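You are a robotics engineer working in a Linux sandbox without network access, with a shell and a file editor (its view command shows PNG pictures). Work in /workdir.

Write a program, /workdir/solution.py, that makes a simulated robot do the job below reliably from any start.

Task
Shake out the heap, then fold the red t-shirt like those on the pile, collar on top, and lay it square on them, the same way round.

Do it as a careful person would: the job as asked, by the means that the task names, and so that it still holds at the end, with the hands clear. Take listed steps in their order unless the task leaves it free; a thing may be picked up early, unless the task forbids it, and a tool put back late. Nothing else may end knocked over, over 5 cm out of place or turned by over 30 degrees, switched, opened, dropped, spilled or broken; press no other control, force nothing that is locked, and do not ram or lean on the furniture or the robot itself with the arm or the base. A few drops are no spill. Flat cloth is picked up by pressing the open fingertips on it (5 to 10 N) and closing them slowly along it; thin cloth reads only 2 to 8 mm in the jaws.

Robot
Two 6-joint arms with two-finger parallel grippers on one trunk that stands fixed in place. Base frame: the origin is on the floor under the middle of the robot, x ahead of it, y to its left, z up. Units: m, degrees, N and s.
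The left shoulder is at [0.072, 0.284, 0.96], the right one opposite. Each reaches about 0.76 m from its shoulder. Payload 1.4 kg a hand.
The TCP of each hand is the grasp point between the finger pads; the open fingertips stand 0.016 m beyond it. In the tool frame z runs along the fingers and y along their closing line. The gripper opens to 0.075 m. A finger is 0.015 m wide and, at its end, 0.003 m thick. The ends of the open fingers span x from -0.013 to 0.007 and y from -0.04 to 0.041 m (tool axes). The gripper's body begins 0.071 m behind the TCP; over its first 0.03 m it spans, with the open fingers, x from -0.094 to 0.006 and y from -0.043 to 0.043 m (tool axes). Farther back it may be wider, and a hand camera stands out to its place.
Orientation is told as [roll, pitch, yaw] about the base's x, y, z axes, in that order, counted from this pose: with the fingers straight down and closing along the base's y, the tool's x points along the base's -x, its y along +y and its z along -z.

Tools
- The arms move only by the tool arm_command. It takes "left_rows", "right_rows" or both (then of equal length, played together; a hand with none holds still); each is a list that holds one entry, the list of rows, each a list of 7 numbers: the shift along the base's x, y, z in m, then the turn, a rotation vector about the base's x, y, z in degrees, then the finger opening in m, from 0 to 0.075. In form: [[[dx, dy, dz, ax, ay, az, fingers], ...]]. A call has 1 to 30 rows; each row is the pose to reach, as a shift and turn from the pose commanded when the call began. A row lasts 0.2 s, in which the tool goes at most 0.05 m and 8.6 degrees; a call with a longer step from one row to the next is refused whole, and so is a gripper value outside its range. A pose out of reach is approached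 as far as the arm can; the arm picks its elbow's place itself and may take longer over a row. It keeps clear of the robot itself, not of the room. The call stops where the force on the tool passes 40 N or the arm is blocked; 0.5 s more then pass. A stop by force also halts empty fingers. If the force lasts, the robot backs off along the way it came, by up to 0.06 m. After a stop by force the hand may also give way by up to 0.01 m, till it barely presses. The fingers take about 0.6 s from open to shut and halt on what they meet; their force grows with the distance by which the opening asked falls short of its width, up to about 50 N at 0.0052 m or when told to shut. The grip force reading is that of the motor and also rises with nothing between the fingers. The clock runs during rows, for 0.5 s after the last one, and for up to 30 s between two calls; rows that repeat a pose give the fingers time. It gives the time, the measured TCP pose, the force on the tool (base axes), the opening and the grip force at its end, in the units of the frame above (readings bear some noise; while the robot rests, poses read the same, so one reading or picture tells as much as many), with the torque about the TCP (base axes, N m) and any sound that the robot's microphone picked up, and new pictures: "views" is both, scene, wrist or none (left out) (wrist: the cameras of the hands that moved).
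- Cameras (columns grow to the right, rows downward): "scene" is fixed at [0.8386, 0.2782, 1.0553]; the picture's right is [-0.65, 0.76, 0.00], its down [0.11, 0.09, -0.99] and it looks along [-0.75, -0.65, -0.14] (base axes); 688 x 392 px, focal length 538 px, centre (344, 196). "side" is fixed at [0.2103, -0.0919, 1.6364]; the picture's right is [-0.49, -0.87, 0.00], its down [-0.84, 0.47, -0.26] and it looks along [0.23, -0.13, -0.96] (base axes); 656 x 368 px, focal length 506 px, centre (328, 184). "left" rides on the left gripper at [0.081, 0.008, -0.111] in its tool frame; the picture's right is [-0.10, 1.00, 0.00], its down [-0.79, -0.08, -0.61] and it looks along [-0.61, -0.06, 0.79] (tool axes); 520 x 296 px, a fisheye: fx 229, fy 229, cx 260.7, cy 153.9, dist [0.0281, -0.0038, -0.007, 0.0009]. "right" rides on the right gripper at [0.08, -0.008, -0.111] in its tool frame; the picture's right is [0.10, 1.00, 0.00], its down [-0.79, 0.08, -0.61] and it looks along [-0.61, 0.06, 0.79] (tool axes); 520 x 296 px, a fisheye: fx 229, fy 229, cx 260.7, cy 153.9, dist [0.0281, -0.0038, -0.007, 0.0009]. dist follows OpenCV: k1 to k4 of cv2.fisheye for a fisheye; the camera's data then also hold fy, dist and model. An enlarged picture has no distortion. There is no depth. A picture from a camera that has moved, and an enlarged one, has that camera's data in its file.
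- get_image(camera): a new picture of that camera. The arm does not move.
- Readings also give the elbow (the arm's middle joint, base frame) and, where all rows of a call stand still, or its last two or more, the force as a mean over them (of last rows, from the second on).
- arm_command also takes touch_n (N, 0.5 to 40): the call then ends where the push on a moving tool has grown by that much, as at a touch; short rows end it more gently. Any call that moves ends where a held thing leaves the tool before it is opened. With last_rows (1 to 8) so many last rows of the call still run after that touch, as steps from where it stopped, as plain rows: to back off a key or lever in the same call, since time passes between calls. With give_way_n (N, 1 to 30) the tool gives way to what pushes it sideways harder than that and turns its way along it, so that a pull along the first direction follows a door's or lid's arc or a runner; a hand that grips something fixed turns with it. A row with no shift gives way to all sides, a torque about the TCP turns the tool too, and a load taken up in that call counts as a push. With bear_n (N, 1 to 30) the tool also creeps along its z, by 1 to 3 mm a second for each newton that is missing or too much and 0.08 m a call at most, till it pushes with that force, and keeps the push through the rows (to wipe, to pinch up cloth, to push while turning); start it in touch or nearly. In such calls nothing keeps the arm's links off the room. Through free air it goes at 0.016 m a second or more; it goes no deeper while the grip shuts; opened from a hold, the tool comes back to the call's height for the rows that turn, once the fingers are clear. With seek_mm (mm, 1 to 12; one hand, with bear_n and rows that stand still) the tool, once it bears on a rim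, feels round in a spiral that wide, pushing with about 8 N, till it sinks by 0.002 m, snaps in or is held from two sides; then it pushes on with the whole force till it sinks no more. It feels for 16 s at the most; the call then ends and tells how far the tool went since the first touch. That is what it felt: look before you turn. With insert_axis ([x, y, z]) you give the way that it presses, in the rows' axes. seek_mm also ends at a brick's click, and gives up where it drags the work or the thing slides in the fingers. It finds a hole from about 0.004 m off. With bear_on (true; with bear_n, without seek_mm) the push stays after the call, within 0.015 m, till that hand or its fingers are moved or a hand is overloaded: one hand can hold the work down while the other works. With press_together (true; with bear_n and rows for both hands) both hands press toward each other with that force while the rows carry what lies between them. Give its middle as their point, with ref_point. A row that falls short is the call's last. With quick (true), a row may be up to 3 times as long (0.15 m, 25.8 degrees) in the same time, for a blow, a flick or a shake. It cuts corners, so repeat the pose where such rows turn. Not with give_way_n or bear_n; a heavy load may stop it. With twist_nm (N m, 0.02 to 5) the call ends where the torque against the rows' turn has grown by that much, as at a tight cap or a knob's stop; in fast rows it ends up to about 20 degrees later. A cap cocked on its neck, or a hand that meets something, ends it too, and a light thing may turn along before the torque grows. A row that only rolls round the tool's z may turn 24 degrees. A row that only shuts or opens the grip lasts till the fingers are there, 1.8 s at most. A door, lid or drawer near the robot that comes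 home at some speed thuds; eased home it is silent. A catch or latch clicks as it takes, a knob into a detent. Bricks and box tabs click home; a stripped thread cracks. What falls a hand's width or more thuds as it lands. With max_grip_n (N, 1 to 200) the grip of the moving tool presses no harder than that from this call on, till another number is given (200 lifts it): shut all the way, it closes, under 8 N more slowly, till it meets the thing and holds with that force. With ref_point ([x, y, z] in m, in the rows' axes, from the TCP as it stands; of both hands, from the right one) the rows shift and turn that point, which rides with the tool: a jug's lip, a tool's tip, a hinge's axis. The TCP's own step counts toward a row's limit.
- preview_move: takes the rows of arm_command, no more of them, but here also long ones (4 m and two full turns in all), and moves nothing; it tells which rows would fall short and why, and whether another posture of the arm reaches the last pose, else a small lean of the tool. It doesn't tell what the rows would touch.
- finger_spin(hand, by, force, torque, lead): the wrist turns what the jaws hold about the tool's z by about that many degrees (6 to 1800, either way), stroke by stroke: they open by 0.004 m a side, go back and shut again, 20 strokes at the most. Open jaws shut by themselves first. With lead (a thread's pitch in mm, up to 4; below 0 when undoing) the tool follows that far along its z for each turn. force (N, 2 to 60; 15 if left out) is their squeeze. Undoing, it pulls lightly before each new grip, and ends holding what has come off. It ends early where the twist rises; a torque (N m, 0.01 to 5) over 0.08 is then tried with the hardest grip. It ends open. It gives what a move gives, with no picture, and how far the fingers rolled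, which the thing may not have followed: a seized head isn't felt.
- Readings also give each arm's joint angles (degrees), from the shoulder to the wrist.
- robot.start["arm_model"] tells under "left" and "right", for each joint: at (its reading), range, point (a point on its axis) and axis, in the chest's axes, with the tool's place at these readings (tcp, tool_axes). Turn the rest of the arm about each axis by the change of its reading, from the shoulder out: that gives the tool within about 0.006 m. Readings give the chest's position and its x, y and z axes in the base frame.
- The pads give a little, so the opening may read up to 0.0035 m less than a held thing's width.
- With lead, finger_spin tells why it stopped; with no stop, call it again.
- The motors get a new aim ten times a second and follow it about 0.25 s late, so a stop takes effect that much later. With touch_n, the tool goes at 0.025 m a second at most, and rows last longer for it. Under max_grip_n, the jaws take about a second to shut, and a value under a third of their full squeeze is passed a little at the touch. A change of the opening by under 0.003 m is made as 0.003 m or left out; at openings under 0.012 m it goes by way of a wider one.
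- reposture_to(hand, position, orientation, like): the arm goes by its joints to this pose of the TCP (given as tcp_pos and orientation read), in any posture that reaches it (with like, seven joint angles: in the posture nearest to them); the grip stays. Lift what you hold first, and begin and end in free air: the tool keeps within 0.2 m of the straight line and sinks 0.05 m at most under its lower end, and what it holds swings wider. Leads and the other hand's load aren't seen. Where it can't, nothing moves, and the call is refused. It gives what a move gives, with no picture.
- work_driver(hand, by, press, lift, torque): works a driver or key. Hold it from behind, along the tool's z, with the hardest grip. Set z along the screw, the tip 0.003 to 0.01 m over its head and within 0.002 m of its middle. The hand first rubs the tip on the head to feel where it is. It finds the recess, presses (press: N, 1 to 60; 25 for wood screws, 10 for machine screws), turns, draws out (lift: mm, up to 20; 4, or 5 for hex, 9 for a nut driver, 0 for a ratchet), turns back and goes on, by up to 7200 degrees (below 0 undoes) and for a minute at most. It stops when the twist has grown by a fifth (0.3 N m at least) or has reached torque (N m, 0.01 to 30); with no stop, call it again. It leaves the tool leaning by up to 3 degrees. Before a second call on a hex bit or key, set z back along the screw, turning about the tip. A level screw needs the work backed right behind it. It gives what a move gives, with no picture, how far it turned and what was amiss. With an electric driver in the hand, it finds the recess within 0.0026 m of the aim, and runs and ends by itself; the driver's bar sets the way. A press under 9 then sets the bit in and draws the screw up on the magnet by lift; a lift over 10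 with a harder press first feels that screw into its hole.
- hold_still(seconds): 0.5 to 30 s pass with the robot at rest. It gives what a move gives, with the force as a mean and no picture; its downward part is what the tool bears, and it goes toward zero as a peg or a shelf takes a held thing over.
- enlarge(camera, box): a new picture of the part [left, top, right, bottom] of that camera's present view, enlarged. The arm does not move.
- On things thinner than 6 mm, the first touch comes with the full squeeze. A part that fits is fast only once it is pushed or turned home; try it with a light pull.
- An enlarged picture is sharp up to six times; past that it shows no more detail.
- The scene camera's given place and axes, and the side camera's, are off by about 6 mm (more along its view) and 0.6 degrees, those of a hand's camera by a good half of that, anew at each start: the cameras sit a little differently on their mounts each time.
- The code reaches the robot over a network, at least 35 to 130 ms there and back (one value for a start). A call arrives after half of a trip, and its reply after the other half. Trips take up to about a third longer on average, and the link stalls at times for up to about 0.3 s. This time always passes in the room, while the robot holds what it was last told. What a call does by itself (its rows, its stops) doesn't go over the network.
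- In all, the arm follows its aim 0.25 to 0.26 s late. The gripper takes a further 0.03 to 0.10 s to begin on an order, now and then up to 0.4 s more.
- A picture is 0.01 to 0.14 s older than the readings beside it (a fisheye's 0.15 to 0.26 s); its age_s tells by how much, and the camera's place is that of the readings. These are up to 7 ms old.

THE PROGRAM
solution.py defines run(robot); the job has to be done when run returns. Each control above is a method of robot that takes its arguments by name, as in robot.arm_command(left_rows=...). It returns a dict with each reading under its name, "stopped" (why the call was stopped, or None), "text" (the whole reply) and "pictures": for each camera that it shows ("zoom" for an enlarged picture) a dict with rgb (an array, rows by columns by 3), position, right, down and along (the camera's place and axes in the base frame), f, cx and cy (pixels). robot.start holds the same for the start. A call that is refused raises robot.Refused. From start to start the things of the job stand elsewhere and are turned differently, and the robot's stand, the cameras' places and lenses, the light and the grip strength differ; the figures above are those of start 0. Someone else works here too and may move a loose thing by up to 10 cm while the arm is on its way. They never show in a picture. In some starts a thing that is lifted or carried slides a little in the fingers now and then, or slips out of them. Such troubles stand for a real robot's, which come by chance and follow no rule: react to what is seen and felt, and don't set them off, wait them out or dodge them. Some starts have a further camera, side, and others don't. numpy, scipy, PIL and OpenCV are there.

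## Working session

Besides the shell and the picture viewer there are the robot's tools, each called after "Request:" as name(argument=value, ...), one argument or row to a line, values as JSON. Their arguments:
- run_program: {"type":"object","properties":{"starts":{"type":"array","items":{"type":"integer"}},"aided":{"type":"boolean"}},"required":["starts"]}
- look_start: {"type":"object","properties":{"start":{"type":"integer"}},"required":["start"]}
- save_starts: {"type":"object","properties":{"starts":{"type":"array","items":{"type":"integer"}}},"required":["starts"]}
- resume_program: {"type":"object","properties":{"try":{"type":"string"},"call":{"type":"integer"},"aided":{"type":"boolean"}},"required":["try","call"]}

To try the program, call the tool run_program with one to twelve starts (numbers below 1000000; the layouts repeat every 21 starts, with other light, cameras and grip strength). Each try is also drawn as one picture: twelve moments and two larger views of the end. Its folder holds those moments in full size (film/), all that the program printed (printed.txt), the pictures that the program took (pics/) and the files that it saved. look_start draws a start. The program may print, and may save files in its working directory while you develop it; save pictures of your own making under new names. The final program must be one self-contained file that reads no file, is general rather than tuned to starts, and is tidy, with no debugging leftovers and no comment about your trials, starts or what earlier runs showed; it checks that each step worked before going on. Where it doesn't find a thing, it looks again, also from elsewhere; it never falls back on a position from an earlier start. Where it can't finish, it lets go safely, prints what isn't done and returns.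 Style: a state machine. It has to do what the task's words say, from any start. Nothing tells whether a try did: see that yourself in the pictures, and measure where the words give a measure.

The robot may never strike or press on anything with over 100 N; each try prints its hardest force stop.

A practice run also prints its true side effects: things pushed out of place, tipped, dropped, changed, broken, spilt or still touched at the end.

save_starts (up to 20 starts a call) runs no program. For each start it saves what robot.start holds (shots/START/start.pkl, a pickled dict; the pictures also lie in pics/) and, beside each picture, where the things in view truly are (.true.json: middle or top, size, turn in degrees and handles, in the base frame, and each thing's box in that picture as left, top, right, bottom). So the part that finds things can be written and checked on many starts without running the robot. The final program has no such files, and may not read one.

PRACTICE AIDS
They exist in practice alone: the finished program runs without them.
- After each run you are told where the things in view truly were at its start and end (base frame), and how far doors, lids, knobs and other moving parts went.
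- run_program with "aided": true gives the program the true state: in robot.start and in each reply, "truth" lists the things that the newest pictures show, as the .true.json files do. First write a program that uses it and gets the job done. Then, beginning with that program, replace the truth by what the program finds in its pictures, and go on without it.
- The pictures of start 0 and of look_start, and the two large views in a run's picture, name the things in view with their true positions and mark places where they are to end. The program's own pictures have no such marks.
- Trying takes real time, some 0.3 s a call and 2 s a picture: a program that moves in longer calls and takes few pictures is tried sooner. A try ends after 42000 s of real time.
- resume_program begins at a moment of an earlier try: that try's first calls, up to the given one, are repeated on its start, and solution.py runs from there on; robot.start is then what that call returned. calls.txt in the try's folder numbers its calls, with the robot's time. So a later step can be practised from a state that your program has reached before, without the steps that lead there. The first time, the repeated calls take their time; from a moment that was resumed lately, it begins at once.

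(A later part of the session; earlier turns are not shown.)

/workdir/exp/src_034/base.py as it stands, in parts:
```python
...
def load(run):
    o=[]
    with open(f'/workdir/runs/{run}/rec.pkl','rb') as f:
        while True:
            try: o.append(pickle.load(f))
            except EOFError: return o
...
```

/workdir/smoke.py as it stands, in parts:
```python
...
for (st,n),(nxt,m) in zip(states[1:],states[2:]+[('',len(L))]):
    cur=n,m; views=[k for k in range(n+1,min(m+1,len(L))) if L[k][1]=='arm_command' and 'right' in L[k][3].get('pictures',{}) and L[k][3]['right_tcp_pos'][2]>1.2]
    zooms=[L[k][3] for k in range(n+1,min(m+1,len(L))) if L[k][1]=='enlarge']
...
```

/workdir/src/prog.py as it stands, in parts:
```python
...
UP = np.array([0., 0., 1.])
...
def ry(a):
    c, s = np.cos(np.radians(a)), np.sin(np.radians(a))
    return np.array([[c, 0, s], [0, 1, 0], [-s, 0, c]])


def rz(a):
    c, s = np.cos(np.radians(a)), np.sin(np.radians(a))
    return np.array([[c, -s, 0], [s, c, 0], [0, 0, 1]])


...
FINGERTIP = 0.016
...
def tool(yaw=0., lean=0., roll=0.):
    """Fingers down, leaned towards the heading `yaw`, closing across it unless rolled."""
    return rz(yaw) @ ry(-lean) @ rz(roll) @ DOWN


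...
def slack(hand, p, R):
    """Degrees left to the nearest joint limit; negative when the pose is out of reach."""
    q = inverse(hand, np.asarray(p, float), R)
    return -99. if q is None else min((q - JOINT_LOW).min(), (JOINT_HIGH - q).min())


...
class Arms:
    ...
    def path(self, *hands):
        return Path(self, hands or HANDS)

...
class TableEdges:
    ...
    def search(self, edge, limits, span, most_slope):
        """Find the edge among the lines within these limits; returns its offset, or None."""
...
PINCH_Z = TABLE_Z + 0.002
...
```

View /workdir/view/a.jpg

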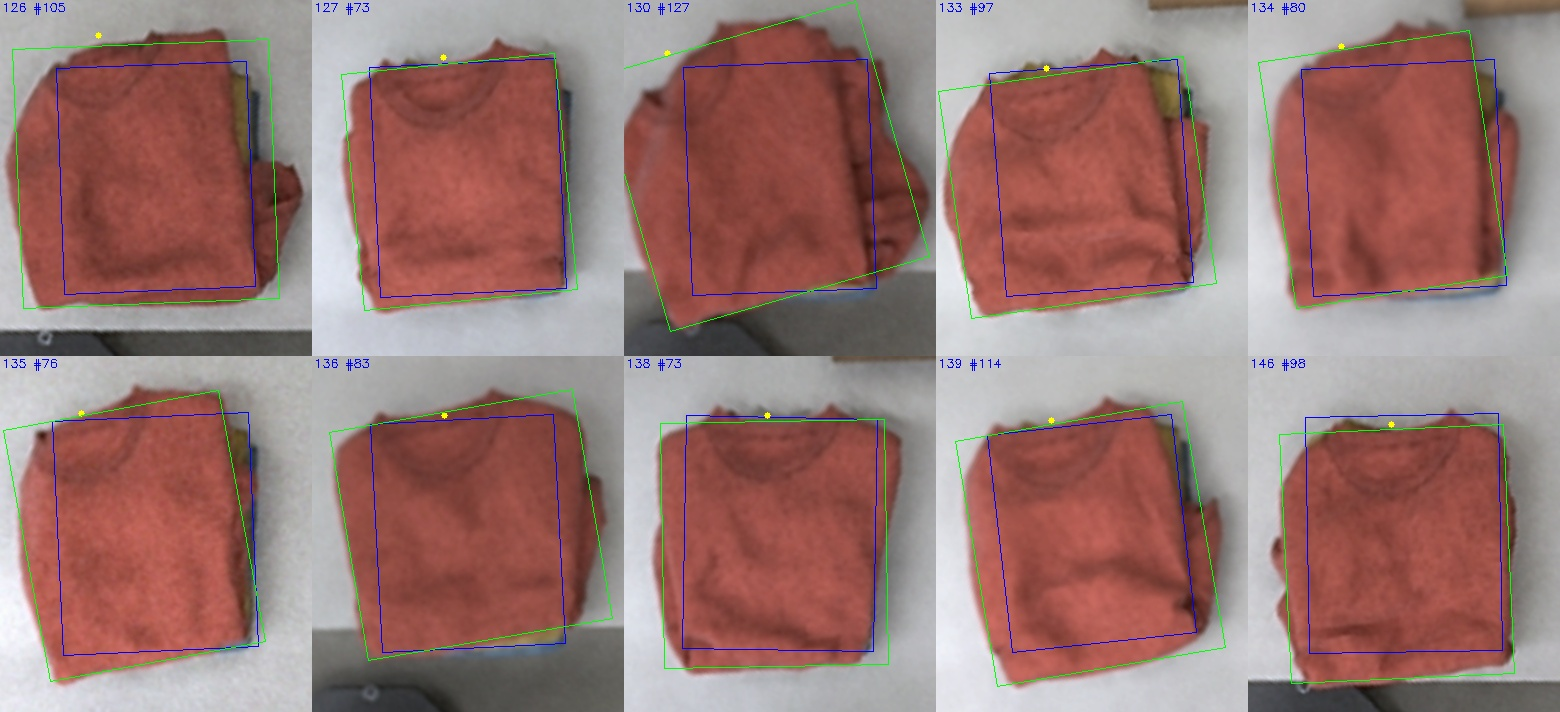

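```bash
cd /workdir; for n in 126 134 135 138 146; do echo "--- $n"; awk '/^== return_pile/{f=1} f' runs/034_start$n/log.txt | cut -c1-210 | head -42; done
```

```text
--- 126
== return_pile call 106 t 369 min 107
#107 t370.8 5s | r [ 0.435 -0.198  1.345] F[-2 -2 -4] w0.0 g39 
     truth red [0.427, -0.231, 0.79] [[0.463, -0.155, 0.756], [0.457, -0.369, 0.742], [0.519, -0.265, 0.783], [0.457, -0.173, 0.801]] [0.566, -0.195, 0.78] 0.37 0.819
    find_stack . . -> Box([ 0.441 -0.237  2.548] [0.234 0.23 ])
    plan_slide Box([ 0.441 -0.237  2.548] [0.203 0.172]) [ 0.459 -0.658  2.751] [0.014 0.014 7.   ] . . -> ([  0.006   0.086 -90.    180.   ], [ 0.428 -0.533 -7.016])
  > push . [  0.006   0.086 -90.    180.   ] [ 0.441 -0.237  2.548] [ 0.428 -0.533 -7.016]
#108 t375.5 33s | r [ 0.441 -0.102  0.756] F[-5 -4  4] w74.8 g0 
#109 t376.7 21s | r [ 0.44  -0.129  0.756] F[3 5 0] w75.0 g0 
#110 t378.5 59s | r [ 0.449 -0.204  0.755] F[-1 -1  0] w75.0 g0 stopped in row 7 (right hand): the force on the tool passed its limit at 40 N (the readings are from after the stop); the commanded pose is now th
return_pile: stopped in row 7 (right hand): the force on the tool passed its limit at 40 N (the readings are from after the stop); the commanded pose is now the measured one
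#111 t380.5 67s | l [0.381 0.351 1.216] F[-2  0 -3] w30.0 g0 | r [ 0.45  -0.182  0.858] F[ 1  0 -2] w29.2 g0  stops so far: 1, the hardest at 40 N
== return_pile call 111 t 380 min 110
#112 t384.1 37s | r [ 0.434 -0.182  1.344] F[2 1 3] w0.0 g35  stops so far: 1, the hardest at 40 N
     truth red [0.433, -0.285, 0.789] [[0.47, -0.202, 0.742], [0.459, -0.424, 0.742], [0.524, -0.322, 0.783], [0.471, -0.219, 0.786]] [0.572, -0.252, 0.777] 0.36 0.82
    find_stack . . -> Box([ 0.444 -0.285 98.414] [0.217 0.237])
    plan_slide Box([ 0.444 -0.285  8.414] [0.203 0.172]) [ 0.459 -0.658  2.751] [0.014 0.014 7.   ] . . -> ([  0.005   0.086 -90.    180.   ], [ 0.456 -0.578 -7.788])
  > push . [  0.005   0.086 -90.    180.   ] [ 0.444 -0.285  8.414] [ 0.456 -0.578 -7.788]
#113 t388.8 12s | r [ 0.431 -0.15   0.755] F[ 0 -1  2] w75.0 g0  stops so far: 1, the hardest at 40 N
#114 t390.0 12s | r [ 0.434 -0.18   0.756] F[3 5 0] w75.0 g0  stops so far: 1, the hardest at 40 N
#115 t392.1 43s | r [ 0.46  -0.284  0.755] F[-1  0  1] w75.0 g0 stopped in row 8 (right hand): the force on the tool passed its limit at 40 N (the readings are from after the stop); the commanded pose is now th
return_pile: stopped in row 8 (right hand): the force on the tool passed its limit at 40 N (the readings are from after the stop); the commanded pose is now the measured one
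#116 t394.1 34s | l [0.381 0.351 1.22 ] F[-2 -1 -4] w30.0 g0 | r [ 0.457 -0.263  0.857] F[ 0  0 -2] w29.2 g0  stops so far: 2, the hardest at 40 N
== return_pile call 116 t 394 min 113
#117 t397.7 31s | r [ 0.445 -0.236  1.34 ] F[2 0 2] w0.0 g35  stops so far: 2, the hardest at 40 N
     truth red [0.448, -0.363, 0.788] [[0.485, -0.285, 0.749], [0.477, -0.503, 0.742], [0.539, -0.401, 0.783], [0.482, -0.291, 0.784]] [0.584, -0.324, 0.778] 0.37 0.818
    find_stack . . -> Box([ 0.458 -0.364 10.647] [0.238 0.22 ])
    plan_slide Box([ 0.458 -0.364 10.647] [0.203 0.172]) [ 0.459 -0.658  2.751] [0.014 0.014 7.   ] . . -> ([  0.01    0.086 -90.      0.   ], [  0.466  -0.627 -11.419])
  > push . [  0.01    0.086 -90.      0.   ] [ 0.458 -0.364 10.647] [  0.466  -0.627 -11.419]
#118 t404.6 12s | r [ 0.443 -0.22   0.769] F[0 0 0] w74.8 g0  stops so far: 2, the hardest at 40 N
#119 t405.4 8s | r [ 0.444 -0.22   0.755] F[0 2 2] w74.8 g0  stops so far: 2, the hardest at 40 N
#120 t406.6 15s | r [ 0.451 -0.251  0.756] F[0 3 1] w74.8 g0  stops so far: 2, the hardest at 40 N
#121 t410.6 65s | r [ 0.504 -0.487  0.862] F[-1 -1 -2] w74.8 g0  stops so far: 2, the hardest at 40 N
== return_pile call 121 t 411 min 115
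#122 t416.2 10s | r [ 0.395 -0.504  1.343] F[1 0 2] w0.0 g39  stops so far: 2, the hardest at 40 N
     truth red [0.465, -0.611, 0.789] [[0.524, -0.531, 0.751], [0.463, -0.736, 0.742], [0.544, -0.668, 0.783], [0.52, -0.551, 0.786]] [0.607, -0.606, 0.776] 0.35 0.83
    find_stack . . -> Box([ 0.474 -0.625 86.007] [0.207 0.233])
    plan_slide Box([ 0.474 -0.625 -3.993] [0.203 0.172]) [ 0.459 -0.658  2.751] [0.014 0.014 7.   ] . . -> ([ -0.002   0.086 -90.      0.   ], [ 0.462 -0.659  2.3  ])
  > push . [ -0.002   0.086 -90.      0.   ] [ 0.474 -0.625 -3.993] [ 0.462 -0.659  2.3  ]
#123 t422.7 25s | r [ 0.487 -0.488  0.758] F[0 0 2] w75.0 g0  stops so far: 2, the hardest at 40 N
#124 t423.9 20s | r [ 0.48  -0.517  0.762] F[-4  1  2] w75.0 g0  stops so far: 2, the hardest at 40 N
#125 t426.7 39s | r [ 0.453 -0.515  0.863] F[ 0 -1 -1] w75.0 g0  stops so far: 2, the hardest at 40 N
== return_pile call 125 t 427 min 116
--- 134
== return_pile call 81 t 286 min 82
#82 t287.6 5s | r [ 0.437 -0.184  1.337] F[-2 -2 -4] w0.0 g42 
     truth red [0.429, -0.213, 0.792] [[0.48, -0.128, 0.745], [0.495, -0.328, 0.795], [0.5, -0.292, 0.791], [0.449, -0.175, 0.791]] [0.558, -0.177, 0.781] 0.32 0.823
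    find_stack . . -> Box([ 0.449 -0.22   8.228] [0.225 0.204])
    plan_slide Box([ 0.449 -0.22   8.228] [0.204 0.174]) [  0.4    -0.652 -19.13 ] [0.014 0.014 7.   ] . . -> ([  0.015   0.087 -90.    180.   ], [ 0.436 -0.512  1.314])
  > push . [  0.015   0.087 -90.    180.   ] [ 0.449 -0.22   8.228] [ 0.436 -0.512  1.314]
#83 t292.2 10s | r [ 0.441 -0.091  0.763] F[-5 -5  4] w75.0 g0 
#84 t293.4 14s | r [ 0.444 -0.118  0.763] F[6 8 1] w74.9 g0 
#85 t294.6 41s | r [ 0.445 -0.148  0.763] F[-2 -2  0] w75.0 g0 stopped in row 3 (right hand): the force on the tool passed its limit at 40 N (the readings are from after the stop); the commanded pose is now the
return_pile: stopped in row 3 (right hand): the force on the tool passed its limit at 40 N (the readings are from after the stop); the commanded pose is now the measured one
#86 t296.6 68s | l [0.376 0.353 1.213] F[-2 -1 -3] w30.1 g0 | r [ 0.442 -0.127  0.864] F[-1 -1 -2] w30.4 g0  stops so far: 1, the hardest at 40 N
== return_pile call 86 t 297 min 85
#87 t300.2 33s | r [ 0.435 -0.171  1.335] F[1 0 0] w0.0 g45  stops so far: 1, the hardest at 40 N
     truth red [0.431, -0.229, 0.791] [[0.48, -0.138, 0.744], [0.499, -0.344, 0.794], [0.503, -0.306, 0.791], [0.451, -0.19, 0.788]] [0.561, -0.19, 0.78] 0.33 0.824
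    find_stack . . -> Box([ 0.451 -0.236 10.89 ] [0.228 0.207])
    plan_slide Box([ 0.451 -0.236 10.89 ] [0.204 0.174]) [  0.4    -0.652 -19.13 ] [0.014 0.014 7.   ] . . -> ([  0.011   0.087 -90.    180.   ], [  0.45   -0.533 -13.175])
  > push . [  0.011   0.087 -90.    180.   ] [ 0.451 -0.236 10.89 ] [  0.45   -0.533 -13.175]
#88 t304.8 10s | r [ 0.434 -0.107  0.762] F[-1  0  5] w74.7 g0  stops so far: 1, the hardest at 40 N
#89 t306.0 10s | r [ 0.438 -0.134  0.762] F[3 7 1] w74.6 g0  stops so far: 1, the hardest at 40 N
#90 t311.2 186s | r [ 0.484 -0.403  0.862] F[-1 -1 -2] w74.7 g0  stops so far: 1, the hardest at 40 N
== return_pile call 90 t 311 min 89
#91 t314.6 9s | r [ 0.422 -0.457  1.335] F[-2  0 -2] w0.0 g40  stops so far: 1, the hardest at 40 N
     truth red [0.438, -0.512, 0.791] [[0.51, -0.445, 0.745], [0.465, -0.642, 0.794], [0.481, -0.608, 0.791], [0.469, -0.482, 0.788]] [0.574, -0.519, 0.779] 0.33 0.824
    find_stack . . -> Box([ 0.455 -0.522 82.243] [0.204 0.224])
    plan_slide Box([ 0.455 -0.522 -7.757] [0.204 0.174]) [  0.4    -0.652 -19.13 ] [0.014 0.014 7.   ] . . -> ([  0.027   0.087 -90.      0.   ], [  0.4    -0.651 -19.276])
  > push . [  0.027   0.087 -90.      0.   ] [ 0.455 -0.522 -7.757] [  0.4    -0.651 -19.276]
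#92 t321.6 26s | r [ 0.499 -0.39   0.756] F[3 1 4] w74.6 g0  stops so far: 1, the hardest at 40 N
#93 t322.8 18s | r [ 0.495 -0.417  0.756] F[ 7  1 -1] w74.6 g0  stops so far: 1, the hardest at 40 N
#94 t325.6 73s | r [ 0.467 -0.522  0.857] F[ 1 -2 -1] w74.6 g0  stops so far: 1, the hardest at 40 N
== return_pile call 94 t 326 min 91
#95 t331.2 13s | r [ 0.37  -0.546  1.334] F[1 1 0] w0.0 g44  stops so far: 1, the hardest at 40 N
     truth red [0.393, -0.642, 0.792] [[0.47, -0.568, 0.745], [0.412, -0.774, 0.794], [0.43, -0.74, 0.791], [0.426, -0.615, 0.788]] [0.527, -0.658, 0.778] 0.33 0.824
    find_stack . . -> Box([ 0.411 -0.649 79.114] [0.196 0.223])
    plan_slide Box([  0.411  -0.649 -10.886] [0.204 0.174]) [  0.4    -0.652 -19.13 ] [0.014 0.014 7.   ] . . -> None
== return_tray call 95 t 331 min 91
#96 t333.7 6s | r [ 0.454 -0.296  1.339] F[-2  0 -4] w0.0 g45  stops so far: 1, the hardest at 40 N
     truth red [0.393, -0.642, 0.792] [[0.47, -0.568, 0.745], [0.412, -0.774, 0.794], [0.43, -0.74, 0.791], [0.426, -0.615, 0.788]] [0.527, -0.658, 0.778] 0.33 0.824
    find_tray . . -> Box([ 0.738 -0.38   3.979] [0.253 0.196])
  > slide_tray . Box([ 0.738 -0.38   3.979] [0.253 0.196]) Box([  0.46    0.076 113.769] [0.258 0.194])
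#97 t342.4 19s | r [ 0.648 -0.29   0.782] F[-3  0  2] w4.2 g17  stops so far: 1, the hardest at 40 N
#98 t347.2 16s | r [ 0.401 -0.052  0.778] F[-2 -1  0] w4.0 g14  stops so far: 1, the hardest at 40 N
#99 t349.0 4s | r [ 0.401 -0.048  0.85 ] F[ 1  0 -3] w40.0 g0  stops so far: 1, the hardest at 40 N
--- 135
== return_pile call 77 t 286 min 89
#78 t287.9 4s | r [ 0.43  -0.179  1.345] F[-1 -2 -3] w0.0 g41 
     truth red [0.42, -0.207, 0.795] [[0.475, -0.136, 0.787], [0.499, -0.299, 0.789], [0.474, -0.23, 0.784], [0.455, -0.21, 0.794]] [0.543, -0.165, 0.783] 0.32 0.821
    find_stack . . -> Box([ 0.434 -0.213 10.518] [0.232 0.199])
    plan_slide Box([ 0.434 -0.213 10.518] [0.211 0.176]) [  0.62   -0.711 -22.726] [0.014 0.014 7.   ] . . -> ([  0.01    0.088 -90.    180.   ], [ 0.448 -0.411 14.92 ])
  > push . [  0.01    0.088 -90.    180.   ] [ 0.434 -0.213 10.518] [ 0.448 -0.411 14.92 ]
#79 t292.6 8s | r [ 0.416 -0.073  0.761] F[-4 -4  4] w74.8 g0 
#80 t293.9 9s | r [ 0.421 -0.1    0.762] F[ 3  6 -1] w74.9 g0 
#81 t297.9 131s | r [ 0.418 -0.272  0.866] F[ 0 -1 -2] w74.9 g0 
== return_pile call 81 t 298 min 92
#82 t301.4 14s | r [ 0.444 -0.354  1.348] F[-1  1 -1] w0.0 g42 
     truth red [0.445, -0.381, 0.795] [[0.487, -0.301, 0.788], [0.54, -0.457, 0.789], [0.502, -0.394, 0.784], [0.48, -0.377, 0.794]] [0.56, -0.317, 0.783] 0.32 0.821
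    find_stack . . -> Box([ 0.464 -0.393 11.147] [0.245 0.189])
    plan_slide Box([ 0.464 -0.393 11.147] [0.211 0.176]) [  0.62   -0.711 -22.726] [0.014 0.014 7.   ] . . -> ([  0.014   0.088 -90.      0.   ], [  0.471  -0.603 -18.518])
  > push . [  0.014   0.088 -90.      0.   ] [ 0.464 -0.393 11.147] [  0.471  -0.603 -18.518]
#83 t308.4 21s | r [ 0.458 -0.245  0.759] F[-2 -1  5] w74.7 g0 
#84 t309.6 23s | r [ 0.464 -0.274  0.761] F[2 3 0] w74.9 g0 
#85 t313.7 120s | r [ 0.534 -0.465  0.87 ] F[-5  1 -1] w74.9 g0 
== return_pile call 85 t 314 min 95
#86 t319.6 10s | r [ 0.401 -0.485  1.342] F[ 0  1 -2] w0.0 g44 
     truth red [0.452, -0.579, 0.795] [[0.531, -0.534, 0.786], [0.49, -0.693, 0.789], [0.493, -0.62, 0.784], [0.483, -0.595, 0.794]] [0.583, -0.586, 0.783] 0.32 0.821
    find_stack . . -> Box([ 0.467 -0.598 79.003] [0.196 0.228])
    plan_slide Box([  0.467  -0.598 -10.997] [0.211 0.176]) [  0.62   -0.711 -22.726] [0.014 0.014 7.   ] . . -> ([ -0.048   0.088 -90.      0.   ], [ 0.494 -0.706 18.822])
  > push . [ -0.048   0.088 -90.      0.   ] [  0.467  -0.598 -10.997] [ 0.494 -0.706 18.822]
#87 t326.4 22s | r [ 0.456 -0.448  0.76 ] F[0 1 3] w74.9 g0 
#88 t327.6 24s | r [ 0.448 -0.476  0.761] F[4 1 0] w75.0 g0 
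#89 t330.5 91s | r [ 0.404 -0.58   0.865] F[ 1 -2 -2] w75.0 g0 
== return_pile call 89 t 330 min 97
#90 t335.1 14s | r [ 0.378 -0.529  1.344] F[0 0 0] w0.0 g43 
     truth red [0.476, -0.701, 0.795] [[0.513, -0.618, 0.786], [0.575, -0.769, 0.789], [0.533, -0.71, 0.784], [0.51, -0.694, 0.794]] [0.585, -0.628, 0.783] 0.32 0.822
    find_stack . . -> Box([ 0.494 -0.717 26.767] [0.231 0.194])
    plan_slide Box([ 0.494 -0.717 26.767] [0.211 0.176]) [  0.62   -0.711 -22.726] [0.014 0.014 7.   ] . . -> ([  0.015   0.088 -90.      0.   ], [ 0.51  -0.737 20.616])
  > push . [  0.015   0.088 -90.      0.   ] [ 0.494 -0.717 26.767] [ 0.51  -0.737 20.616]
#91 t340.7 41s | r [ 0.451 -0.581  0.761] F[1 1 4] w74.6 g0 
#92 t342.0 50s | r [ 0.463 -0.609  0.77 ] F[-3  4  2] w74.7 g0 
#93 t344.9 89s | r [ 0.478 -0.59   0.862] F[ 1  0 -2] w74.7 g0 
== return_pile call 93 t 345 min 101
#94 t349.3 13s | r [ 0.372 -0.532  1.346] F[0 0 2] w0.0 g41 
     truth red [0.498, -0.736, 0.795] [[0.538, -0.654, 0.786], [0.596, -0.807, 0.789], [0.555, -0.746, 0.784], [0.533, -0.73, 0.794]] [0.61, -0.666, 0.783] 0.32 0.822
    find_stack . . -> Box([ 0.519 -0.754 24.581] [0.231 0.191])
    plan_slide Box([ 0.519 -0.754 24.581] [0.211 0.176]) [  0.62   -0.711 -22.726] [0.014 0.014 7.   ] . . -> None
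return_pile: the pile cannot be pushed to its place
--- 138
== return_pile call 74 t 283 min 91
#75 t285.5 4s | r [ 0.42  -0.166  1.351] F[2 0 1] w0.0 g44 
     truth red [0.413, -0.208, 0.796] [[0.479, -0.137, 0.792], [0.461, -0.297, 0.791], [0.476, -0.206, 0.789], [0.439, -0.205, 0.787]] [0.536, -0.212, 0.783] 0.31 0.825
    find_stack . . -> Box([ 0.421 -0.217  1.205] [0.221 0.202])
    plan_slide Box([ 0.421 -0.217  1.205] [0.209 0.172]) [ 0.432 -0.693 23.031] [0.014 0.014 7.   ] . . -> ([  0.014   0.086 -90.    180.   ], [ 0.4   -0.371 -1.285])
  > push . [  0.014   0.086 -90.    180.   ] [ 0.421 -0.217  1.205] [ 0.4   -0.371 -1.285]
#76 t290.4 11s | r [ 0.459 -0.047  0.757] F[ 2  2 -1] w75.0 g0 stopped in row 19 (right hand): the force on the tool passed its limit at 40 N (the readings are from after the stop); the commanded pose is now th
return_pile: stopped in row 19 (right hand): the force on the tool passed its limit at 40 N (the readings are from after the stop); the commanded pose is now the measured one
#77 t292.4 5s | l [0.372 0.359 1.211] F[-2 -1 -3] w29.9 g0 | r [ 0.461 -0.019  0.855] F[ 5  3 -2] w29.9 g0  stops so far: 1, the hardest at 40 N
== return_pile call 77 t 292 min 91
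#78 t296.0 9s | r [ 0.422 -0.154  1.358] F[0 1 1] w0.0 g44  stops so far: 1, the hardest at 40 N
     truth red [0.413, -0.208, 0.796] [[0.479, -0.137, 0.792], [0.461, -0.297, 0.791], [0.476, -0.206, 0.789], [0.439, -0.205, 0.787]] [0.536, -0.212, 0.783] 0.31 0.825
    find_stack . . -> Box([ 0.416 -0.241 90.979] [0.196 0.214])
    plan_slide Box([ 0.416 -0.241  0.979] [0.209 0.172]) [ 0.432 -0.693 23.031] [0.014 0.014 7.   ] . . -> ([  0.013   0.086 -90.    180.   ], [ 0.4   -0.371 -1.285])
  > push . [  0.013   0.086 -90.    180.   ] [ 0.416 -0.241  0.979] [ 0.4   -0.371 -1.285]
#79 t300.8 36s | r [ 0.431 -0.089  0.757] F[1 0 1] w74.8 g0  stops so far: 1, the hardest at 40 N
#80 t301.9 39s | r [ 0.426 -0.124  0.758] F[ 5  6 -2] w74.8 g0  stops so far: 1, the hardest at 40 N
#81 t304.8 96s | r [ 0.413 -0.224  0.868] F[ 0  0 -1] w74.8 g0  stops so far: 1, the hardest at 40 N
== return_pile call 81 t 305 min 94
#82 t308.3 18s | r [ 0.445 -0.319  1.349] F[1 1 0] w0.0 g44  stops so far: 1, the hardest at 40 N
     truth red [0.406, -0.354, 0.795] [[0.469, -0.278, 0.787], [0.457, -0.442, 0.791], [0.469, -0.351, 0.789], [0.432, -0.351, 0.787]] [0.529, -0.354, 0.783] 0.31 0.818
    find_stack . . -> Box([ 0.413 -0.373  1.588] [0.226 0.2  ])
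    plan_slide Box([ 0.413 -0.373  1.588] [0.209 0.172]) [ 0.432 -0.693 23.031] [0.014 0.014 7.   ] . . -> ([  0.001   0.086 -90.      0.   ], [ 0.425 -0.661 11.075])
  > push . [  0.001   0.086 -90.      0.   ] [ 0.413 -0.373  1.588] [ 0.425 -0.661 11.075]
#83 t315.2 15s | r [ 0.415 -0.22   0.773] F[0 0 1] w74.8 g0  stops so far: 1, the hardest at 40 N
#84 t316.0 10s | r [ 0.415 -0.22   0.758] F[1 1 0] w74.8 g0  stops so far: 1, the hardest at 40 N
#85 t317.2 23s | r [ 0.413 -0.253  0.76 ] F[2 3 0] w74.8 g0  stops so far: 1, the hardest at 40 N
#86 t322.0 143s | r [ 0.403 -0.51   0.87 ] F[ 1 -1 -3] w74.8 g0  stops so far: 1, the hardest at 40 N
== return_pile call 86 t 322 min 98
#87 t326.8 14s | r [ 0.37  -0.528  1.358] F[ 1 -1  1] w0.0 g41  stops so far: 1, the hardest at 40 N
     truth red [0.424, -0.643, 0.795] [[0.471, -0.555, 0.787], [0.491, -0.719, 0.791], [0.486, -0.628, 0.789], [0.449, -0.634, 0.787]] [0.546, -0.62, 0.783] 0.32 0.818
    find_stack . . -> Box([ 0.433 -0.672 12.131] [0.226 0.195])
    plan_slide Box([ 0.433 -0.672 12.131] [0.209 0.172]) [ 0.432 -0.693 23.031] [0.014 0.014 7.   ] . . -> ([ -0.046   0.086 -90.      0.   ], [ 0.435 -0.694 22.696])
  > push . [ -0.046   0.086 -90.      0.   ] [ 0.433 -0.672 12.131] [ 0.435 -0.694 22.696]
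#88 t332.5 37s | r [ 0.372 -0.541  0.767] F[-2  2  9] w74.4 g0  stops so far: 1, the hardest at 40 N
#89 t333.7 48s | r [ 0.375 -0.572  0.774] F[-3  4  2] w74.8 g0  stops so far: 1, the hardest at 40 N
#90 t336.5 97s | r [ 0.342 -0.572  0.871] F[ 2 -2 -2] w74.8 g0  stops so far: 1, the hardest at 40 N
== return_pile call 90 t 336 min 101
#91 t340.9 14s | r [ 0.364 -0.538  1.359] F[-1  1 -2] w0.0 g44  stops so far: 1, the hardest at 40 N
     truth red [0.436, -0.681, 0.795] [[0.466, -0.586, 0.787], [0.516, -0.742, 0.791], [0.493, -0.654, 0.789], [0.458, -0.667, 0.787]] [0.551, -0.634, 0.783] 0.32 0.818
    find_stack . . -> Box([ 0.446 -0.71  22.8  ] [0.226 0.198])
    plan_slide Box([ 0.446 -0.71  22.8  ] [0.209 0.172]) [ 0.432 -0.693 23.031] [0.014 0.014 7.   ] . . -> None
--- 146
== return_pile call 99 t 367 min 112
#100 t368.4 3s | r [ 0.432 -0.182  1.346] F[-1 -1 -3] w0.0 g37 
     truth red [0.404, -0.232, 0.796] [[0.44, -0.113, 0.75], [0.477, -0.323, 0.793], [0.462, -0.302, 0.798], [0.449, -0.212, 0.783]] [0.534, -0.228, 0.783] 0.32 0.822
    find_stack . . -> Box([ 0.418 -0.233  3.311] [0.225 0.203])
    plan_slide Box([ 0.418 -0.233  3.311] [0.213 0.174]) [  0.609  -0.741 -11.192] [0.014 0.014 7.   ] . . -> ([ -0.022   0.087 -90.    180.   ], [ 0.509 -0.509  9.87 ])
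  > push . [ -0.022   0.087 -90.    180.   ] [ 0.418 -0.233  3.311] [ 0.509 -0.509  9.87 ]
#101 t373.1 15s | r [ 0.388 -0.094  0.758] F[-3 -3  4] w74.5 g1 
#102 t374.2 19s | r [ 0.391 -0.123  0.759] F[3 5 2] w74.5 g0 
#103 t375.8 28s | r [ 0.409 -0.204  0.758] F[-2 -1  1] w74.5 g0 stopped in row 5 (right hand): the force on the tool passed its limit at 40 N (the readings are from after the stop); the commanded pose is now th
return_pile: stopped in row 5 (right hand): the force on the tool passed its limit at 40 N (the readings are from after the stop); the commanded pose is now the measured one
#104 t378.4 43s | l [0.37  0.356 1.21 ] F[-1 -1 -3] w30.1 g0 | r [ 0.408 -0.184  0.86 ] F[ 0 -1 -2] w31.1 g0  stops so far: 1, the hardest at 40 N
== return_pile call 104 t 378 min 113
#105 t382.0 7s | r [ 0.428 -0.172  1.346] F[1 1 2] w0.0 g36  stops so far: 1, the hardest at 40 N
     truth red [0.419, -0.307, 0.796] [[0.449, -0.181, 0.746], [0.494, -0.397, 0.792], [0.478, -0.376, 0.798], [0.464, -0.286, 0.783]] [0.55, -0.299, 0.783] 0.32 0.821
    find_stack . . -> Box([ 0.437 -0.311  5.965] [0.226 0.205])
    plan_slide Box([ 0.437 -0.311  5.965] [0.213 0.174]) [  0.609  -0.741 -11.192] [0.014 0.014 7.   ] . . -> ([ -0.021   0.087 -90.    180.   ], [ 0.509 -0.509  9.87 ])
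  > push . [ -0.021   0.087 -90.    180.   ] [ 0.437 -0.311  5.965] [ 0.509 -0.509  9.87 ]
#106 t386.7 14s | r [ 0.405 -0.173  0.758] F[-3 -2  4] w74.9 g0  stops so far: 1, the hardest at 40 N
#107 t387.9 17s | r [ 0.406 -0.208  0.757] F[3 4 0] w74.9 g0  stops so far: 1, the hardest at 40 N
#108 t391.9 64s | r [ 0.463 -0.37   0.864] F[ 0  0 -3] w74.9 g0  stops so far: 1, the hardest at 40 N
== return_pile call 108 t 392 min 115
#109 t395.2 8s | r [ 0.439 -0.411  1.343] F[ 0  0 -1] w0.0 g36  stops so far: 1, the hardest at 40 N
     truth red [0.464, -0.504, 0.796] [[0.484, -0.38, 0.742], [0.546, -0.587, 0.792], [0.529, -0.568, 0.798], [0.507, -0.48, 0.783]] [0.594, -0.486, 0.783] 0.32 0.821
    find_stack . . -> Box([ 0.484 -0.508  8.679] [0.226 0.203])
    plan_slide Box([ 0.484 -0.508  8.679] [0.213 0.174]) [  0.609  -0.741 -11.192] [0.014 0.014 7.   ] . . -> ([ -0.016   0.087 -90.      0.   ], [ 0.558 -0.729 -1.741])
  > push . [ -0.016   0.087 -90.      0.   ] [ 0.484 -0.508  8.679] [ 0.558 -0.729 -1.741]
#110 t401.7 15s | r [ 0.449 -0.368  0.757] F[-2  0  6] w74.9 g0  stops so far: 1, the hardest at 40 N
#111 t402.9 11s | r [ 0.448 -0.399  0.758] F[-3  1  1] w74.9 g0  stops so far: 1, the hardest at 40 N
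#112 t406.9 64s | r [ 0.55  -0.58   0.872] F[-6  2  0] w74.9 g0  stops so far: 1, the hardest at 40 N
== return_pile call 112 t 407 min 117
#113 t412.0 10s | r [ 0.39  -0.511  1.343] F[2 0 3] w0.0 g40  stops so far: 1, the hardest at 40 N
     truth red [0.544, -0.716, 0.796] [[0.588, -0.595, 0.743], [0.609, -0.81, 0.792], [0.596, -0.788, 0.798], [0.591, -0.698, 0.783]] [0.676, -0.721, 0.783] 0.32 0.825
    find_stack . . -> Box([ 0.571 -0.734 -0.984] [0.214 0.19 ])
    plan_slide Box([ 0.571 -0.734 -0.984] [0.213 0.174]) [  0.609  -0.741 -11.192] [0.014 0.014 7.   ] . . -> ([-0.106  0.029 -0.     0.   ], [  0.609  -0.739 -10.232])
  > push . [-0.106  0.029 -0.     0.   ] [ 0.571 -0.734 -0.984] [  0.609  -0.739 -10.232]
#114 t416.9 17s | r [ 0.416 -0.705  0.762] F[ 0 -1  2] w74.9 g0  stops so far: 1, the hardest at 40 N
#115 t418.1 18s | r [ 0.448 -0.704  0.771] F[-4  5  2] w74.9 g0  stops so far: 1, the hardest at 40 N
#116 t420.9 47s | r [ 0.453 -0.678  0.861] F[ 0  1 -2] w74.9 g0  stops so far: 1, the hardest at 40 N
== return_pile call 116 t 421 min 118
#117 t424.6 8s | r [ 0.399 -0.499  1.342] F[1 0 4] w0.0 g39  stops so far: 1, the hardest at 40 N
     truth red [0.588, -0.715, 0.796] [[0.643, -0.598, 0.742], [0.643, -0.816, 0.792], [0.631, -0.792, 0.798], [0.636, -0.702, 0.783]] [0.718, -0.734, 0.783] 0.31 0.825
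    find_stack . . -> Box([ 0.619 -0.734 82.935] [0.193 0.207])
```

```bash
cd /workdir; cat > /tmp/f1.py <<'E'
import sys; sys.path.insert(0,'/workdir')
from tops import *
np.set_printoptions(precision=3,suppress=True,linewidth=200)
for R,n in (('034_start126',110),('034_start126',115),('034_start134',85),('034_start138',76),('034_start146',103)):
    L=load(R); e=L[n]; prev=L[n-1][3]; r=e[3]
    print(R,n,r['text'][:330].replace('\n',' | '))
    print('  before',prev['right_joint angles'],prev['right_tcp_pos'],prev['right_orientation'],prev['right_force'],prev['right_wrist_torque'])
    print('  after ',r['right_joint angles'],r['right_tcp_pos'],r['right_orientation'],r['right_force'],r['right_elbow'])
    rows=np.array(e[2]['right_rows'][0]); k=int(re.search(r'row (\d+)',r['stopped']).group(1)); print('  rows',len(rows),rows[max(k-2,0):k,:6].round(3).tolist())
E
python3 /tmp/f1.py; cat runs/034_start126/printed.txt | tail -5 | cut -c1-300
```

```text
034_start126 110 t: 378.5 | left_tcp_pos: [0.3811, 0.3512, 1.2132] | left_orientation: [0.9, -43.3, 9.3] | left_force: [-0.1, -0.1, -0.3] | left_wrist_torque: [0.03, 0.0, 0.06] | left_gripper_width: 0.0 | left_grip_force: 38.0 | left_joint angles: [-8.3, 2.4, 0.0, 51.0, 83.2, 91.5, 0.7] | left_elbow: [0.0911, 0.3041, 1.2241] | right_tcp_pos: [0.449, -0.204, 0.755
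  before [37.8, 69.0, 0.0, 59.2, 69.4, 113.6, -51.2] [0.4403, -0.1287, 0.7559] [-0.3, 29.1, 92.7] [3.4, 5.4, 0.1] [0.03, 0.0, 0.02]
  after  [29.0, 60.5, 0.0, 76.4, 57.4, 115.1, -58.3] [0.449, -0.204, 0.7551] [-0.4, 28.6, 90.3] [-0.9, -0.7, 0.1] [0.2789, -0.1789, 1.09]
  rows 23 [[0.007, -0.101, -0.0, 0.0, -0.0, -3.188], [0.007, -0.118, -0.0, 0.0, -0.0, -3.719]]
034_start126 115 t: 392.1 | left_tcp_pos: [0.3808, 0.3511, 1.2169] | left_orientation: [0.9, -43.8, 9.3] | left_force: [-0.5, -0.1, 1.1] | left_wrist_torque: [-0.02, 0.02, 0.01] | left_gripper_width: 0.03 | left_grip_force: 0.0 | left_joint angles: [-8.3, 2.8, 0.0, 49.6, 83.8, 91.5, 0.7] | left_elbow: [0.093, 0.305, 1.224] | right_tcp_pos: [0.4597, -0.284, 0.7553
  before [33.9, 57.8, 0.0, 82.5, 53.2, 116.6, -61.6] [0.4342, -0.1798, 0.7556] [-0.1, 29.6, 98.7] [3.1, 4.9, -0.4] [0.03, 0.02, 0.03]
  after  [18.9, 54.0, 0.0, 89.7, 44.8, 117.6, -71.9] [0.4597, -0.284, 0.7553] [-0.1, 28.8, 92.8] [-1.1, 0.1, 0.8] [0.2812, -0.2242, 1.1151]
  rows 23 [[0.026, -0.115, 0.0, -0.0, 0.0, -6.301], [0.028, -0.132, 0.0, -0.0, 0.0, -7.201]]
034_start134 85 t: 294.6 | left_tcp_pos: [0.3765, 0.3537, 1.2095] | left_orientation: [0.7, -43.3, 9.4] | left_force: [0.3, -0.1, -0.9] | left_wrist_torque: [0.01, 0.01, -0.02] | left_gripper_width: 0.0 | left_grip_force: 45.1 | left_joint angles: [-9.2, 0.7, 0.0, 54.0, 82.0, 90.9, 0.2] | left_elbow: [0.083, 0.3038, 1.2239] | right_tcp_pos: [0.4448, -0.1484, 0.7
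  before [39.3, 67.1, 0.0, 61.1, 67.3, 114.9, -55.2] [0.4441, -0.1181, 0.7631] [-0.8, 29.1, 97.8] [6.0, 8.2, 0.9] [0.09, 0.1, -0.13]
  after  [36.2, 62.4, 0.0, 70.5, 61.4, 115.3, -58.3] [0.4448, -0.1484, 0.7632] [-0.4, 28.8, 97.7] [-2.2, -2.3, 0.1] [0.265, -0.15, 1.0822]
  rows 17 [[0.002, -0.049, 0.0, -0.0, -0.0, -1.152], [0.003, -0.073, -0.0, 0.0, -0.0, -1.728]]
034_start138 76 t: 290.4 | left_tcp_pos: [0.3727, 0.3595, 1.2075] | left_orientation: [0.3, -43.2, 9.5] | left_force: [0.6, -0.3, -0.4] | left_wrist_torque: [-0.01, -0.02, -0.01] | left_gripper_width: 0.0 | left_grip_force: 43.6 | left_joint angles: [-11.0, -0.4, 0.0, 55.8, 81.4, 89.3, -1.1] | left_elbow: [0.0781, 0.3031, 1.224] | right_tcp_pos: [0.4585, -0.047,
  before [33.6, 8.7, 0.0, 31.7, 78.3, 106.4, -106.7] [0.4196, -0.1662, 1.351] [-60.1, 22.5, 117.4] [1.5, 0.1, 1.3] [0.04, 0.0, 0.03]
  after  [43.6, 79.4, 0.0, 34.2, 75.4, 112.2, -44.3] [0.4585, -0.047, 0.7568] [-9.8, 21.9, 87.8] [1.9, 1.9, -1.4] [0.2629, -0.1069, 1.009]
  rows 19 [[0.008, 0.092, -0.582, -18.86, 51.892, -50.26], [0.006, 0.09, -0.595, -19.998, 51.312, -50.898]]
034_start146 103 t: 375.8 | left_tcp_pos: [0.3706, 0.3562, 1.2066] | left_orientation: [0.5, -43.1, 9.4] | left_force: [0.8, -0.1, 0.2] | left_wrist_torque: [-0.01, 0.0, -0.03] | left_gripper_width: 0.0 | left_grip_force: 40.2 | left_joint angles: [-10.2, -0.9, 0.0, 56.4, 81.4, 89.9, -0.6] | left_elbow: [0.0759, 0.303, 1.2238] | right_tcp_pos: [0.4094, -0.2044, 0
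  before [42.4, 60.7, 0.0, 75.7, 62.8, 112.1, -47.1] [0.3905, -0.1235, 0.759] [-0.1, 29.0, 93.3] [3.1, 5.1, 2.0] [0.03, 0.08, -0.13]
  after  [32.4, 52.6, 0.0, 92.6, 49.1, 115.7, -59.7] [0.4094, -0.2044, 0.758] [0.1, 29.2, 95.3] [-1.5, -0.6, 0.8] [0.2541, -0.1771, 1.1199]
  rows 17 [[0.024, -0.096, 0.0, -0.0, -0.0, 2.187], [0.03, -0.12, 0.0, -0.0, 0.0, 2.733]]
```

```bash
cd /workdir; cat > /tmp/c1.py <<'E'
import sys; sys.path.insert(0,'/workdir/src')
from prog import *
for y in(-.03,-.055,-.08):
  print('y',y)
  for toe in(20,30,45,60):
    o=f' toe {toe}:'
    for inward in(25,30,35,40,44):
        R=rz(-toe)@ry(4)@tool(90,inward); best=0
        for x in np.arange(.4,.75,.005):
            p=np.array([x,y,PINCH_Z+.006])-FINGERTIP*R[:,2]
            if slack('right',p,R)>3 and slack('right',p-.02*UP,R)>.5: best=x
        o+=f'  {inward}:{best:.3f}'
    print(o)
E
python3 /tmp/c1.py; grep -v "^#\|truth\|offset" runs/034_start144/log.txt | cut -c1-200 | head -90
```

```text
y -0.03
 toe 20:  25:0.555  30:0.570  35:0.590  40:0.605  44:0.615
 toe 30:  25:0.565  30:0.585  35:0.605  40:0.620  44:0.635
 toe 45:  25:0.580  30:0.600  35:0.625  40:0.645  44:0.660
 toe 60:  25:0.585  30:0.610  35:0.635  40:0.655  44:0.675
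y -0.055
 toe 20:  25:0.565  30:0.580  35:0.595  40:0.610  44:0.620
 toe 30:  25:0.575  30:0.595  35:0.610  40:0.630  44:0.640
 toe 45:  25:0.590  30:0.610  35:0.630  40:0.650  44:0.665
 toe 60:  25:0.600  30:0.620  35:0.645  40:0.665  44:0.680
y -0.08
 toe 20:  25:0.570  30:0.585  35:0.600  40:0.615  44:0.625
 toe 30:  25:0.585  30:0.600  35:0.620  40:0.635  44:0.645
 toe 45:  25:0.595  30:0.620  35:0.640  40:0.660  44:0.675
 toe 60:  25:0.610  30:0.630  35:0.655  40:0.675  44:0.690
== find_table call 0 t 0 min 0
== park_tray call 1 t 6 min 0
    find_tray . . -> Box([ 0.663  0.116 25.925] [0.19  0.255])
  > slide_tray . Box([  0.663   0.116 115.925] [0.255 0.19 ]) Frame([ 0.79 -0.39  0.  ])
== park_tray call 5 t 22 min 1
    find_tray . . -> Box([ 0.554  0.058 77.616] [0.253 0.193])
  > slide_tray . Box([ 0.554  0.058 77.616] [0.253 0.193]) Frame([ 0.79 -0.39  0.  ])
== park_tray call 9 t 40 min 5
    find_tray . . -> Box([ 0.779 -0.363  3.296] [0.251 0.195])
== inspect_shirt call 10 t 44 min 7
    find_cloth . . -> area 0.031 len 0.204 hem 0.00
  >> shake_by_ends .
    held stretch 0.280 half_span 0.229 [-96, -48]
    held shake half_span 0.229 [-96, -48]
    held stretch 0.280 half_span 0.230 [-96, -48]
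    held lay_away 0.390 half_span 0.230 [-96, -48]
== inspect_shirt call 24 t 79 min 22
    find_cloth . . -> area 0.097 len 0.286 hem 0.84
    body Frame([ 0.437  0.008 -2.577]) half 0.157 neck [ 0.262 -0.003] sleeves [0.222, 0.243] ['a shoulder is turned in', 'a shoulder is turned in']
  >> shake_by_hem . ([0.451 0.159], [ 0.437 -0.143])
    held stretch 0.150 half_span 0.150 [2, 2]
    held draw_to 0.390 half_span 0.150 [2, 2]
    held fling 0.390 half_span 0.150 [2, 2]
== inspect_shirt call 33 t 107 min 30
    find_cloth . . -> area 0.137 len 0.424 hem 0.93
    body Frame([ 0.401 -0.004  1.191]) half 0.156 neck [ 0.406 -0.003] sleeves [0.227, 0.229] [None, None]
    neckline . . Frame([0.807 0.001 1.191]) 0.746 -> (11.499175, 0.000)
  >> turn_over .
  > fold_side . . Frame([ 0.401 -0.004  1.191]) left {'left': array([0.293, 0.208]), 'right': array([0.021, 0.139])}
== inspect_shirt call 43 t 140 min 41
    find_cloth . . -> area 0.064 len 0.272 hem 0.59
  >> shake_by_ends . ([0.619 0.267], [ 0.611 -0.049])
    held stretch 0.280 half_span 0.178 [0, 28]
    held shake half_span 0.178 [0, 28]
    held stretch 0.280 half_span 0.179 [0, 28]
    held lay_away 0.390 half_span 0.179 [0, 28]
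== inspect_shirt call 53 t 172 min 51
    find_cloth . . -> area 0.108 len 0.340 hem 0.67
    body Frame([ 0.376 -0.064 13.862]) half 0.155 neck [0.335 0.031] sleeves [0.205, 0.184] ['a shoulder is turned in', 'a shoulder is turned in']
  >> shake_by_hem . ([0.375 0.047], [ 0.411 -0.209])
    held stretch 0.150 half_span 0.131 [-3, -3]
    held draw_to 0.390 half_span 0.131 [-3, -3]
    held fling 0.390 half_span 0.131 [-3, -3]
== inspect_shirt call 62 t 197 min 59
    find_cloth . . -> area 0.119 len 0.414 hem 0.77
    body Frame([0.39  0.008 8.048]) half 0.150 neck [0.381 0.015] sleeves [0.168, 0.211] ['a shoulder is turned in', 'a shoulder is turned in']
  >> shake_by_ends . ([0.669 0.217], [ 0.669 -0.151])
    held stretch 0.280 half_span 0.203 [-8, 14]
    held shake half_span 0.203 [-8, 14]
    held stretch 0.280 half_span 0.207 [-8, 14]
    held lay_away 0.390 half_span 0.207 [-8, 14]
== inspect_shirt call 72 t 228 min 71
    find_cloth . . -> area 0.109 len 0.344 hem 0.86
    body Frame([ 0.395 -0.036  7.368]) half 0.156 neck [0.316 0.036] sleeves [0.213, 0.203] ['a shoulder is turned in', 'a shoulder is turned in']
  >> shake_by_hem . ([0.385 0.117], [ 0.419 -0.187])
    held stretch 0.150 half_span 0.150 [-4, -4]
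    held draw_to 0.390 half_span 0.150 [-4, -4]
    held fling 0.390 half_span 0.150 [-4, -4]
== inspect_shirt call 81 t 254 min 78
    find_cloth . . -> area 0.133 len 0.432 hem 0.95
    body Frame([ 0.395 -0.002  3.334]) half 0.155 neck [0.406 0.012] sleeves [0.194, 0.223] [None, None]
    neckline . . Frame([0.8   0.033 3.334]) 0.746 -> (3.7679503, -0.006)
== fold_left call 83 t 259 min 78
    find_cloth . . -> area 0.134 len 0.430 hem 0.96
  > fold_side . . Frame([ 0.395 -0.004  5.144]) left {'left': array([0.283, 0.16 ]), 'right': array([0.026, 0.144])}
== fold_right call 91 t 290 min 89
    find_cloth . . -> area 0.107 len 0.424 hem 0.93
  > fold_side . . Frame([0.391 0.017 4.24 ]) right {'right': array([0.299, 0.221]), 'left': array([0.021, 0.147])}
== fold_in_half call 101 t 333 min 102
    find_cloth . . -> area 0.072 len 0.418 hem 0.00
    body Frame([0.388 0.005 2.43 ]) half 0.092 neck [0.403 0.018] sleeves [0.117, 0.086] 
    widths 1 [0.09, 0.089, 0.088, 0.085, 0.103, 0.1]
    widths -1 [0.097, 0.101, 0.102, 0.1, 0.091, 0.081]
  > fold_hem_to_collar . . Frame([0.388 0.005 4.971]) 0.399
== turn_round call 106 t 359 min 111
    find_cloth . . -> area 0.036 len 0.210 hem 0.00
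    find_parcel <prog.TopView object at 0x7fcf883dbb10> -> Box([0.521 0.017 5.229] [0.198 0.183])
  > swing_round . . Box([0.521 0.017 5.229] [0.198 0.183]) 0.369
== check_turn call 112 t 383 min 116
    find_cloth . . -> area 0.052 len 0.232 hem 0.45
    find_parcel <prog.TopView object at 0x7fcf883dbb10> -> None
starting over: the folded shirt did not turn as a whole
== inspect_shirt call 113 t 387 min 116
    find_cloth . . -> area 0.052 len 0.232 hem 0.44
  >> shake_by_ends .
    held stretch 0.280 half_span 0.189 [-19, 7]
    held shake half_span 0.189 [-19, 7]
    held stretch 0.280 half_span 0.193 [-19, 7]
    held lay_away 0.390 half_span 0.193 [-19, 7]
== inspect_shirt call 123 t 419 min 122
```

```bash
cd /workdir; cat /tmp/w4.py; export BASE=034; python3 /tmp/w4.py 034 144,130,136,143 fold_in_half,turn_round,check_turn 6
```

```text
"""w4.py RUN N,N state : top view at the first survey of that state"""
import sys; sys.path.insert(0,'/workdir')
from tops import *
ims=[]
for s in sys.argv[2].split(','):
    R=f'{sys.argv[1]}_start{s}'; txt=open(f'/workdir/runs/{R}/log.txt').read().split('\n'); L=load(R)
    calls=[next(int(l.split()[3])+1 for l in txt if l.startswith('== '+st)) for st in sys.argv[3].split(',')]
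    for n,E,v in surveys(R,calls):
        c=Cloth(E,v,.754); x,y=(c.outline.min(0)+c.outline.max(0))/2; hl=max(.145,np.ptp(c.outline[:,0])/2+.01)
        top=E.top(v,.754,(x-hl,x+hl,y-.13,y+.13),.001); im=picture(top)
        t=next((t for t in L[n][3].get('truth',[]) if t['name'].startswith('red')),None)
        if t:
            for c_,col in zip(t['own_corners']+[t['neck']],((0,255,0),(255,0,0),(0,160,0),(255,160,0),(0,255,255))): cv2.circle(im,tuple(px(top,c_)),2,col,-1)
        cv2.putText(im,f"{s} #{n}",(2,11),0,.4,(255,0,0),1); ims.append(im)
sheet(ims,int(sys.argv[4]) if len(sys.argv)>4 else 6)
```

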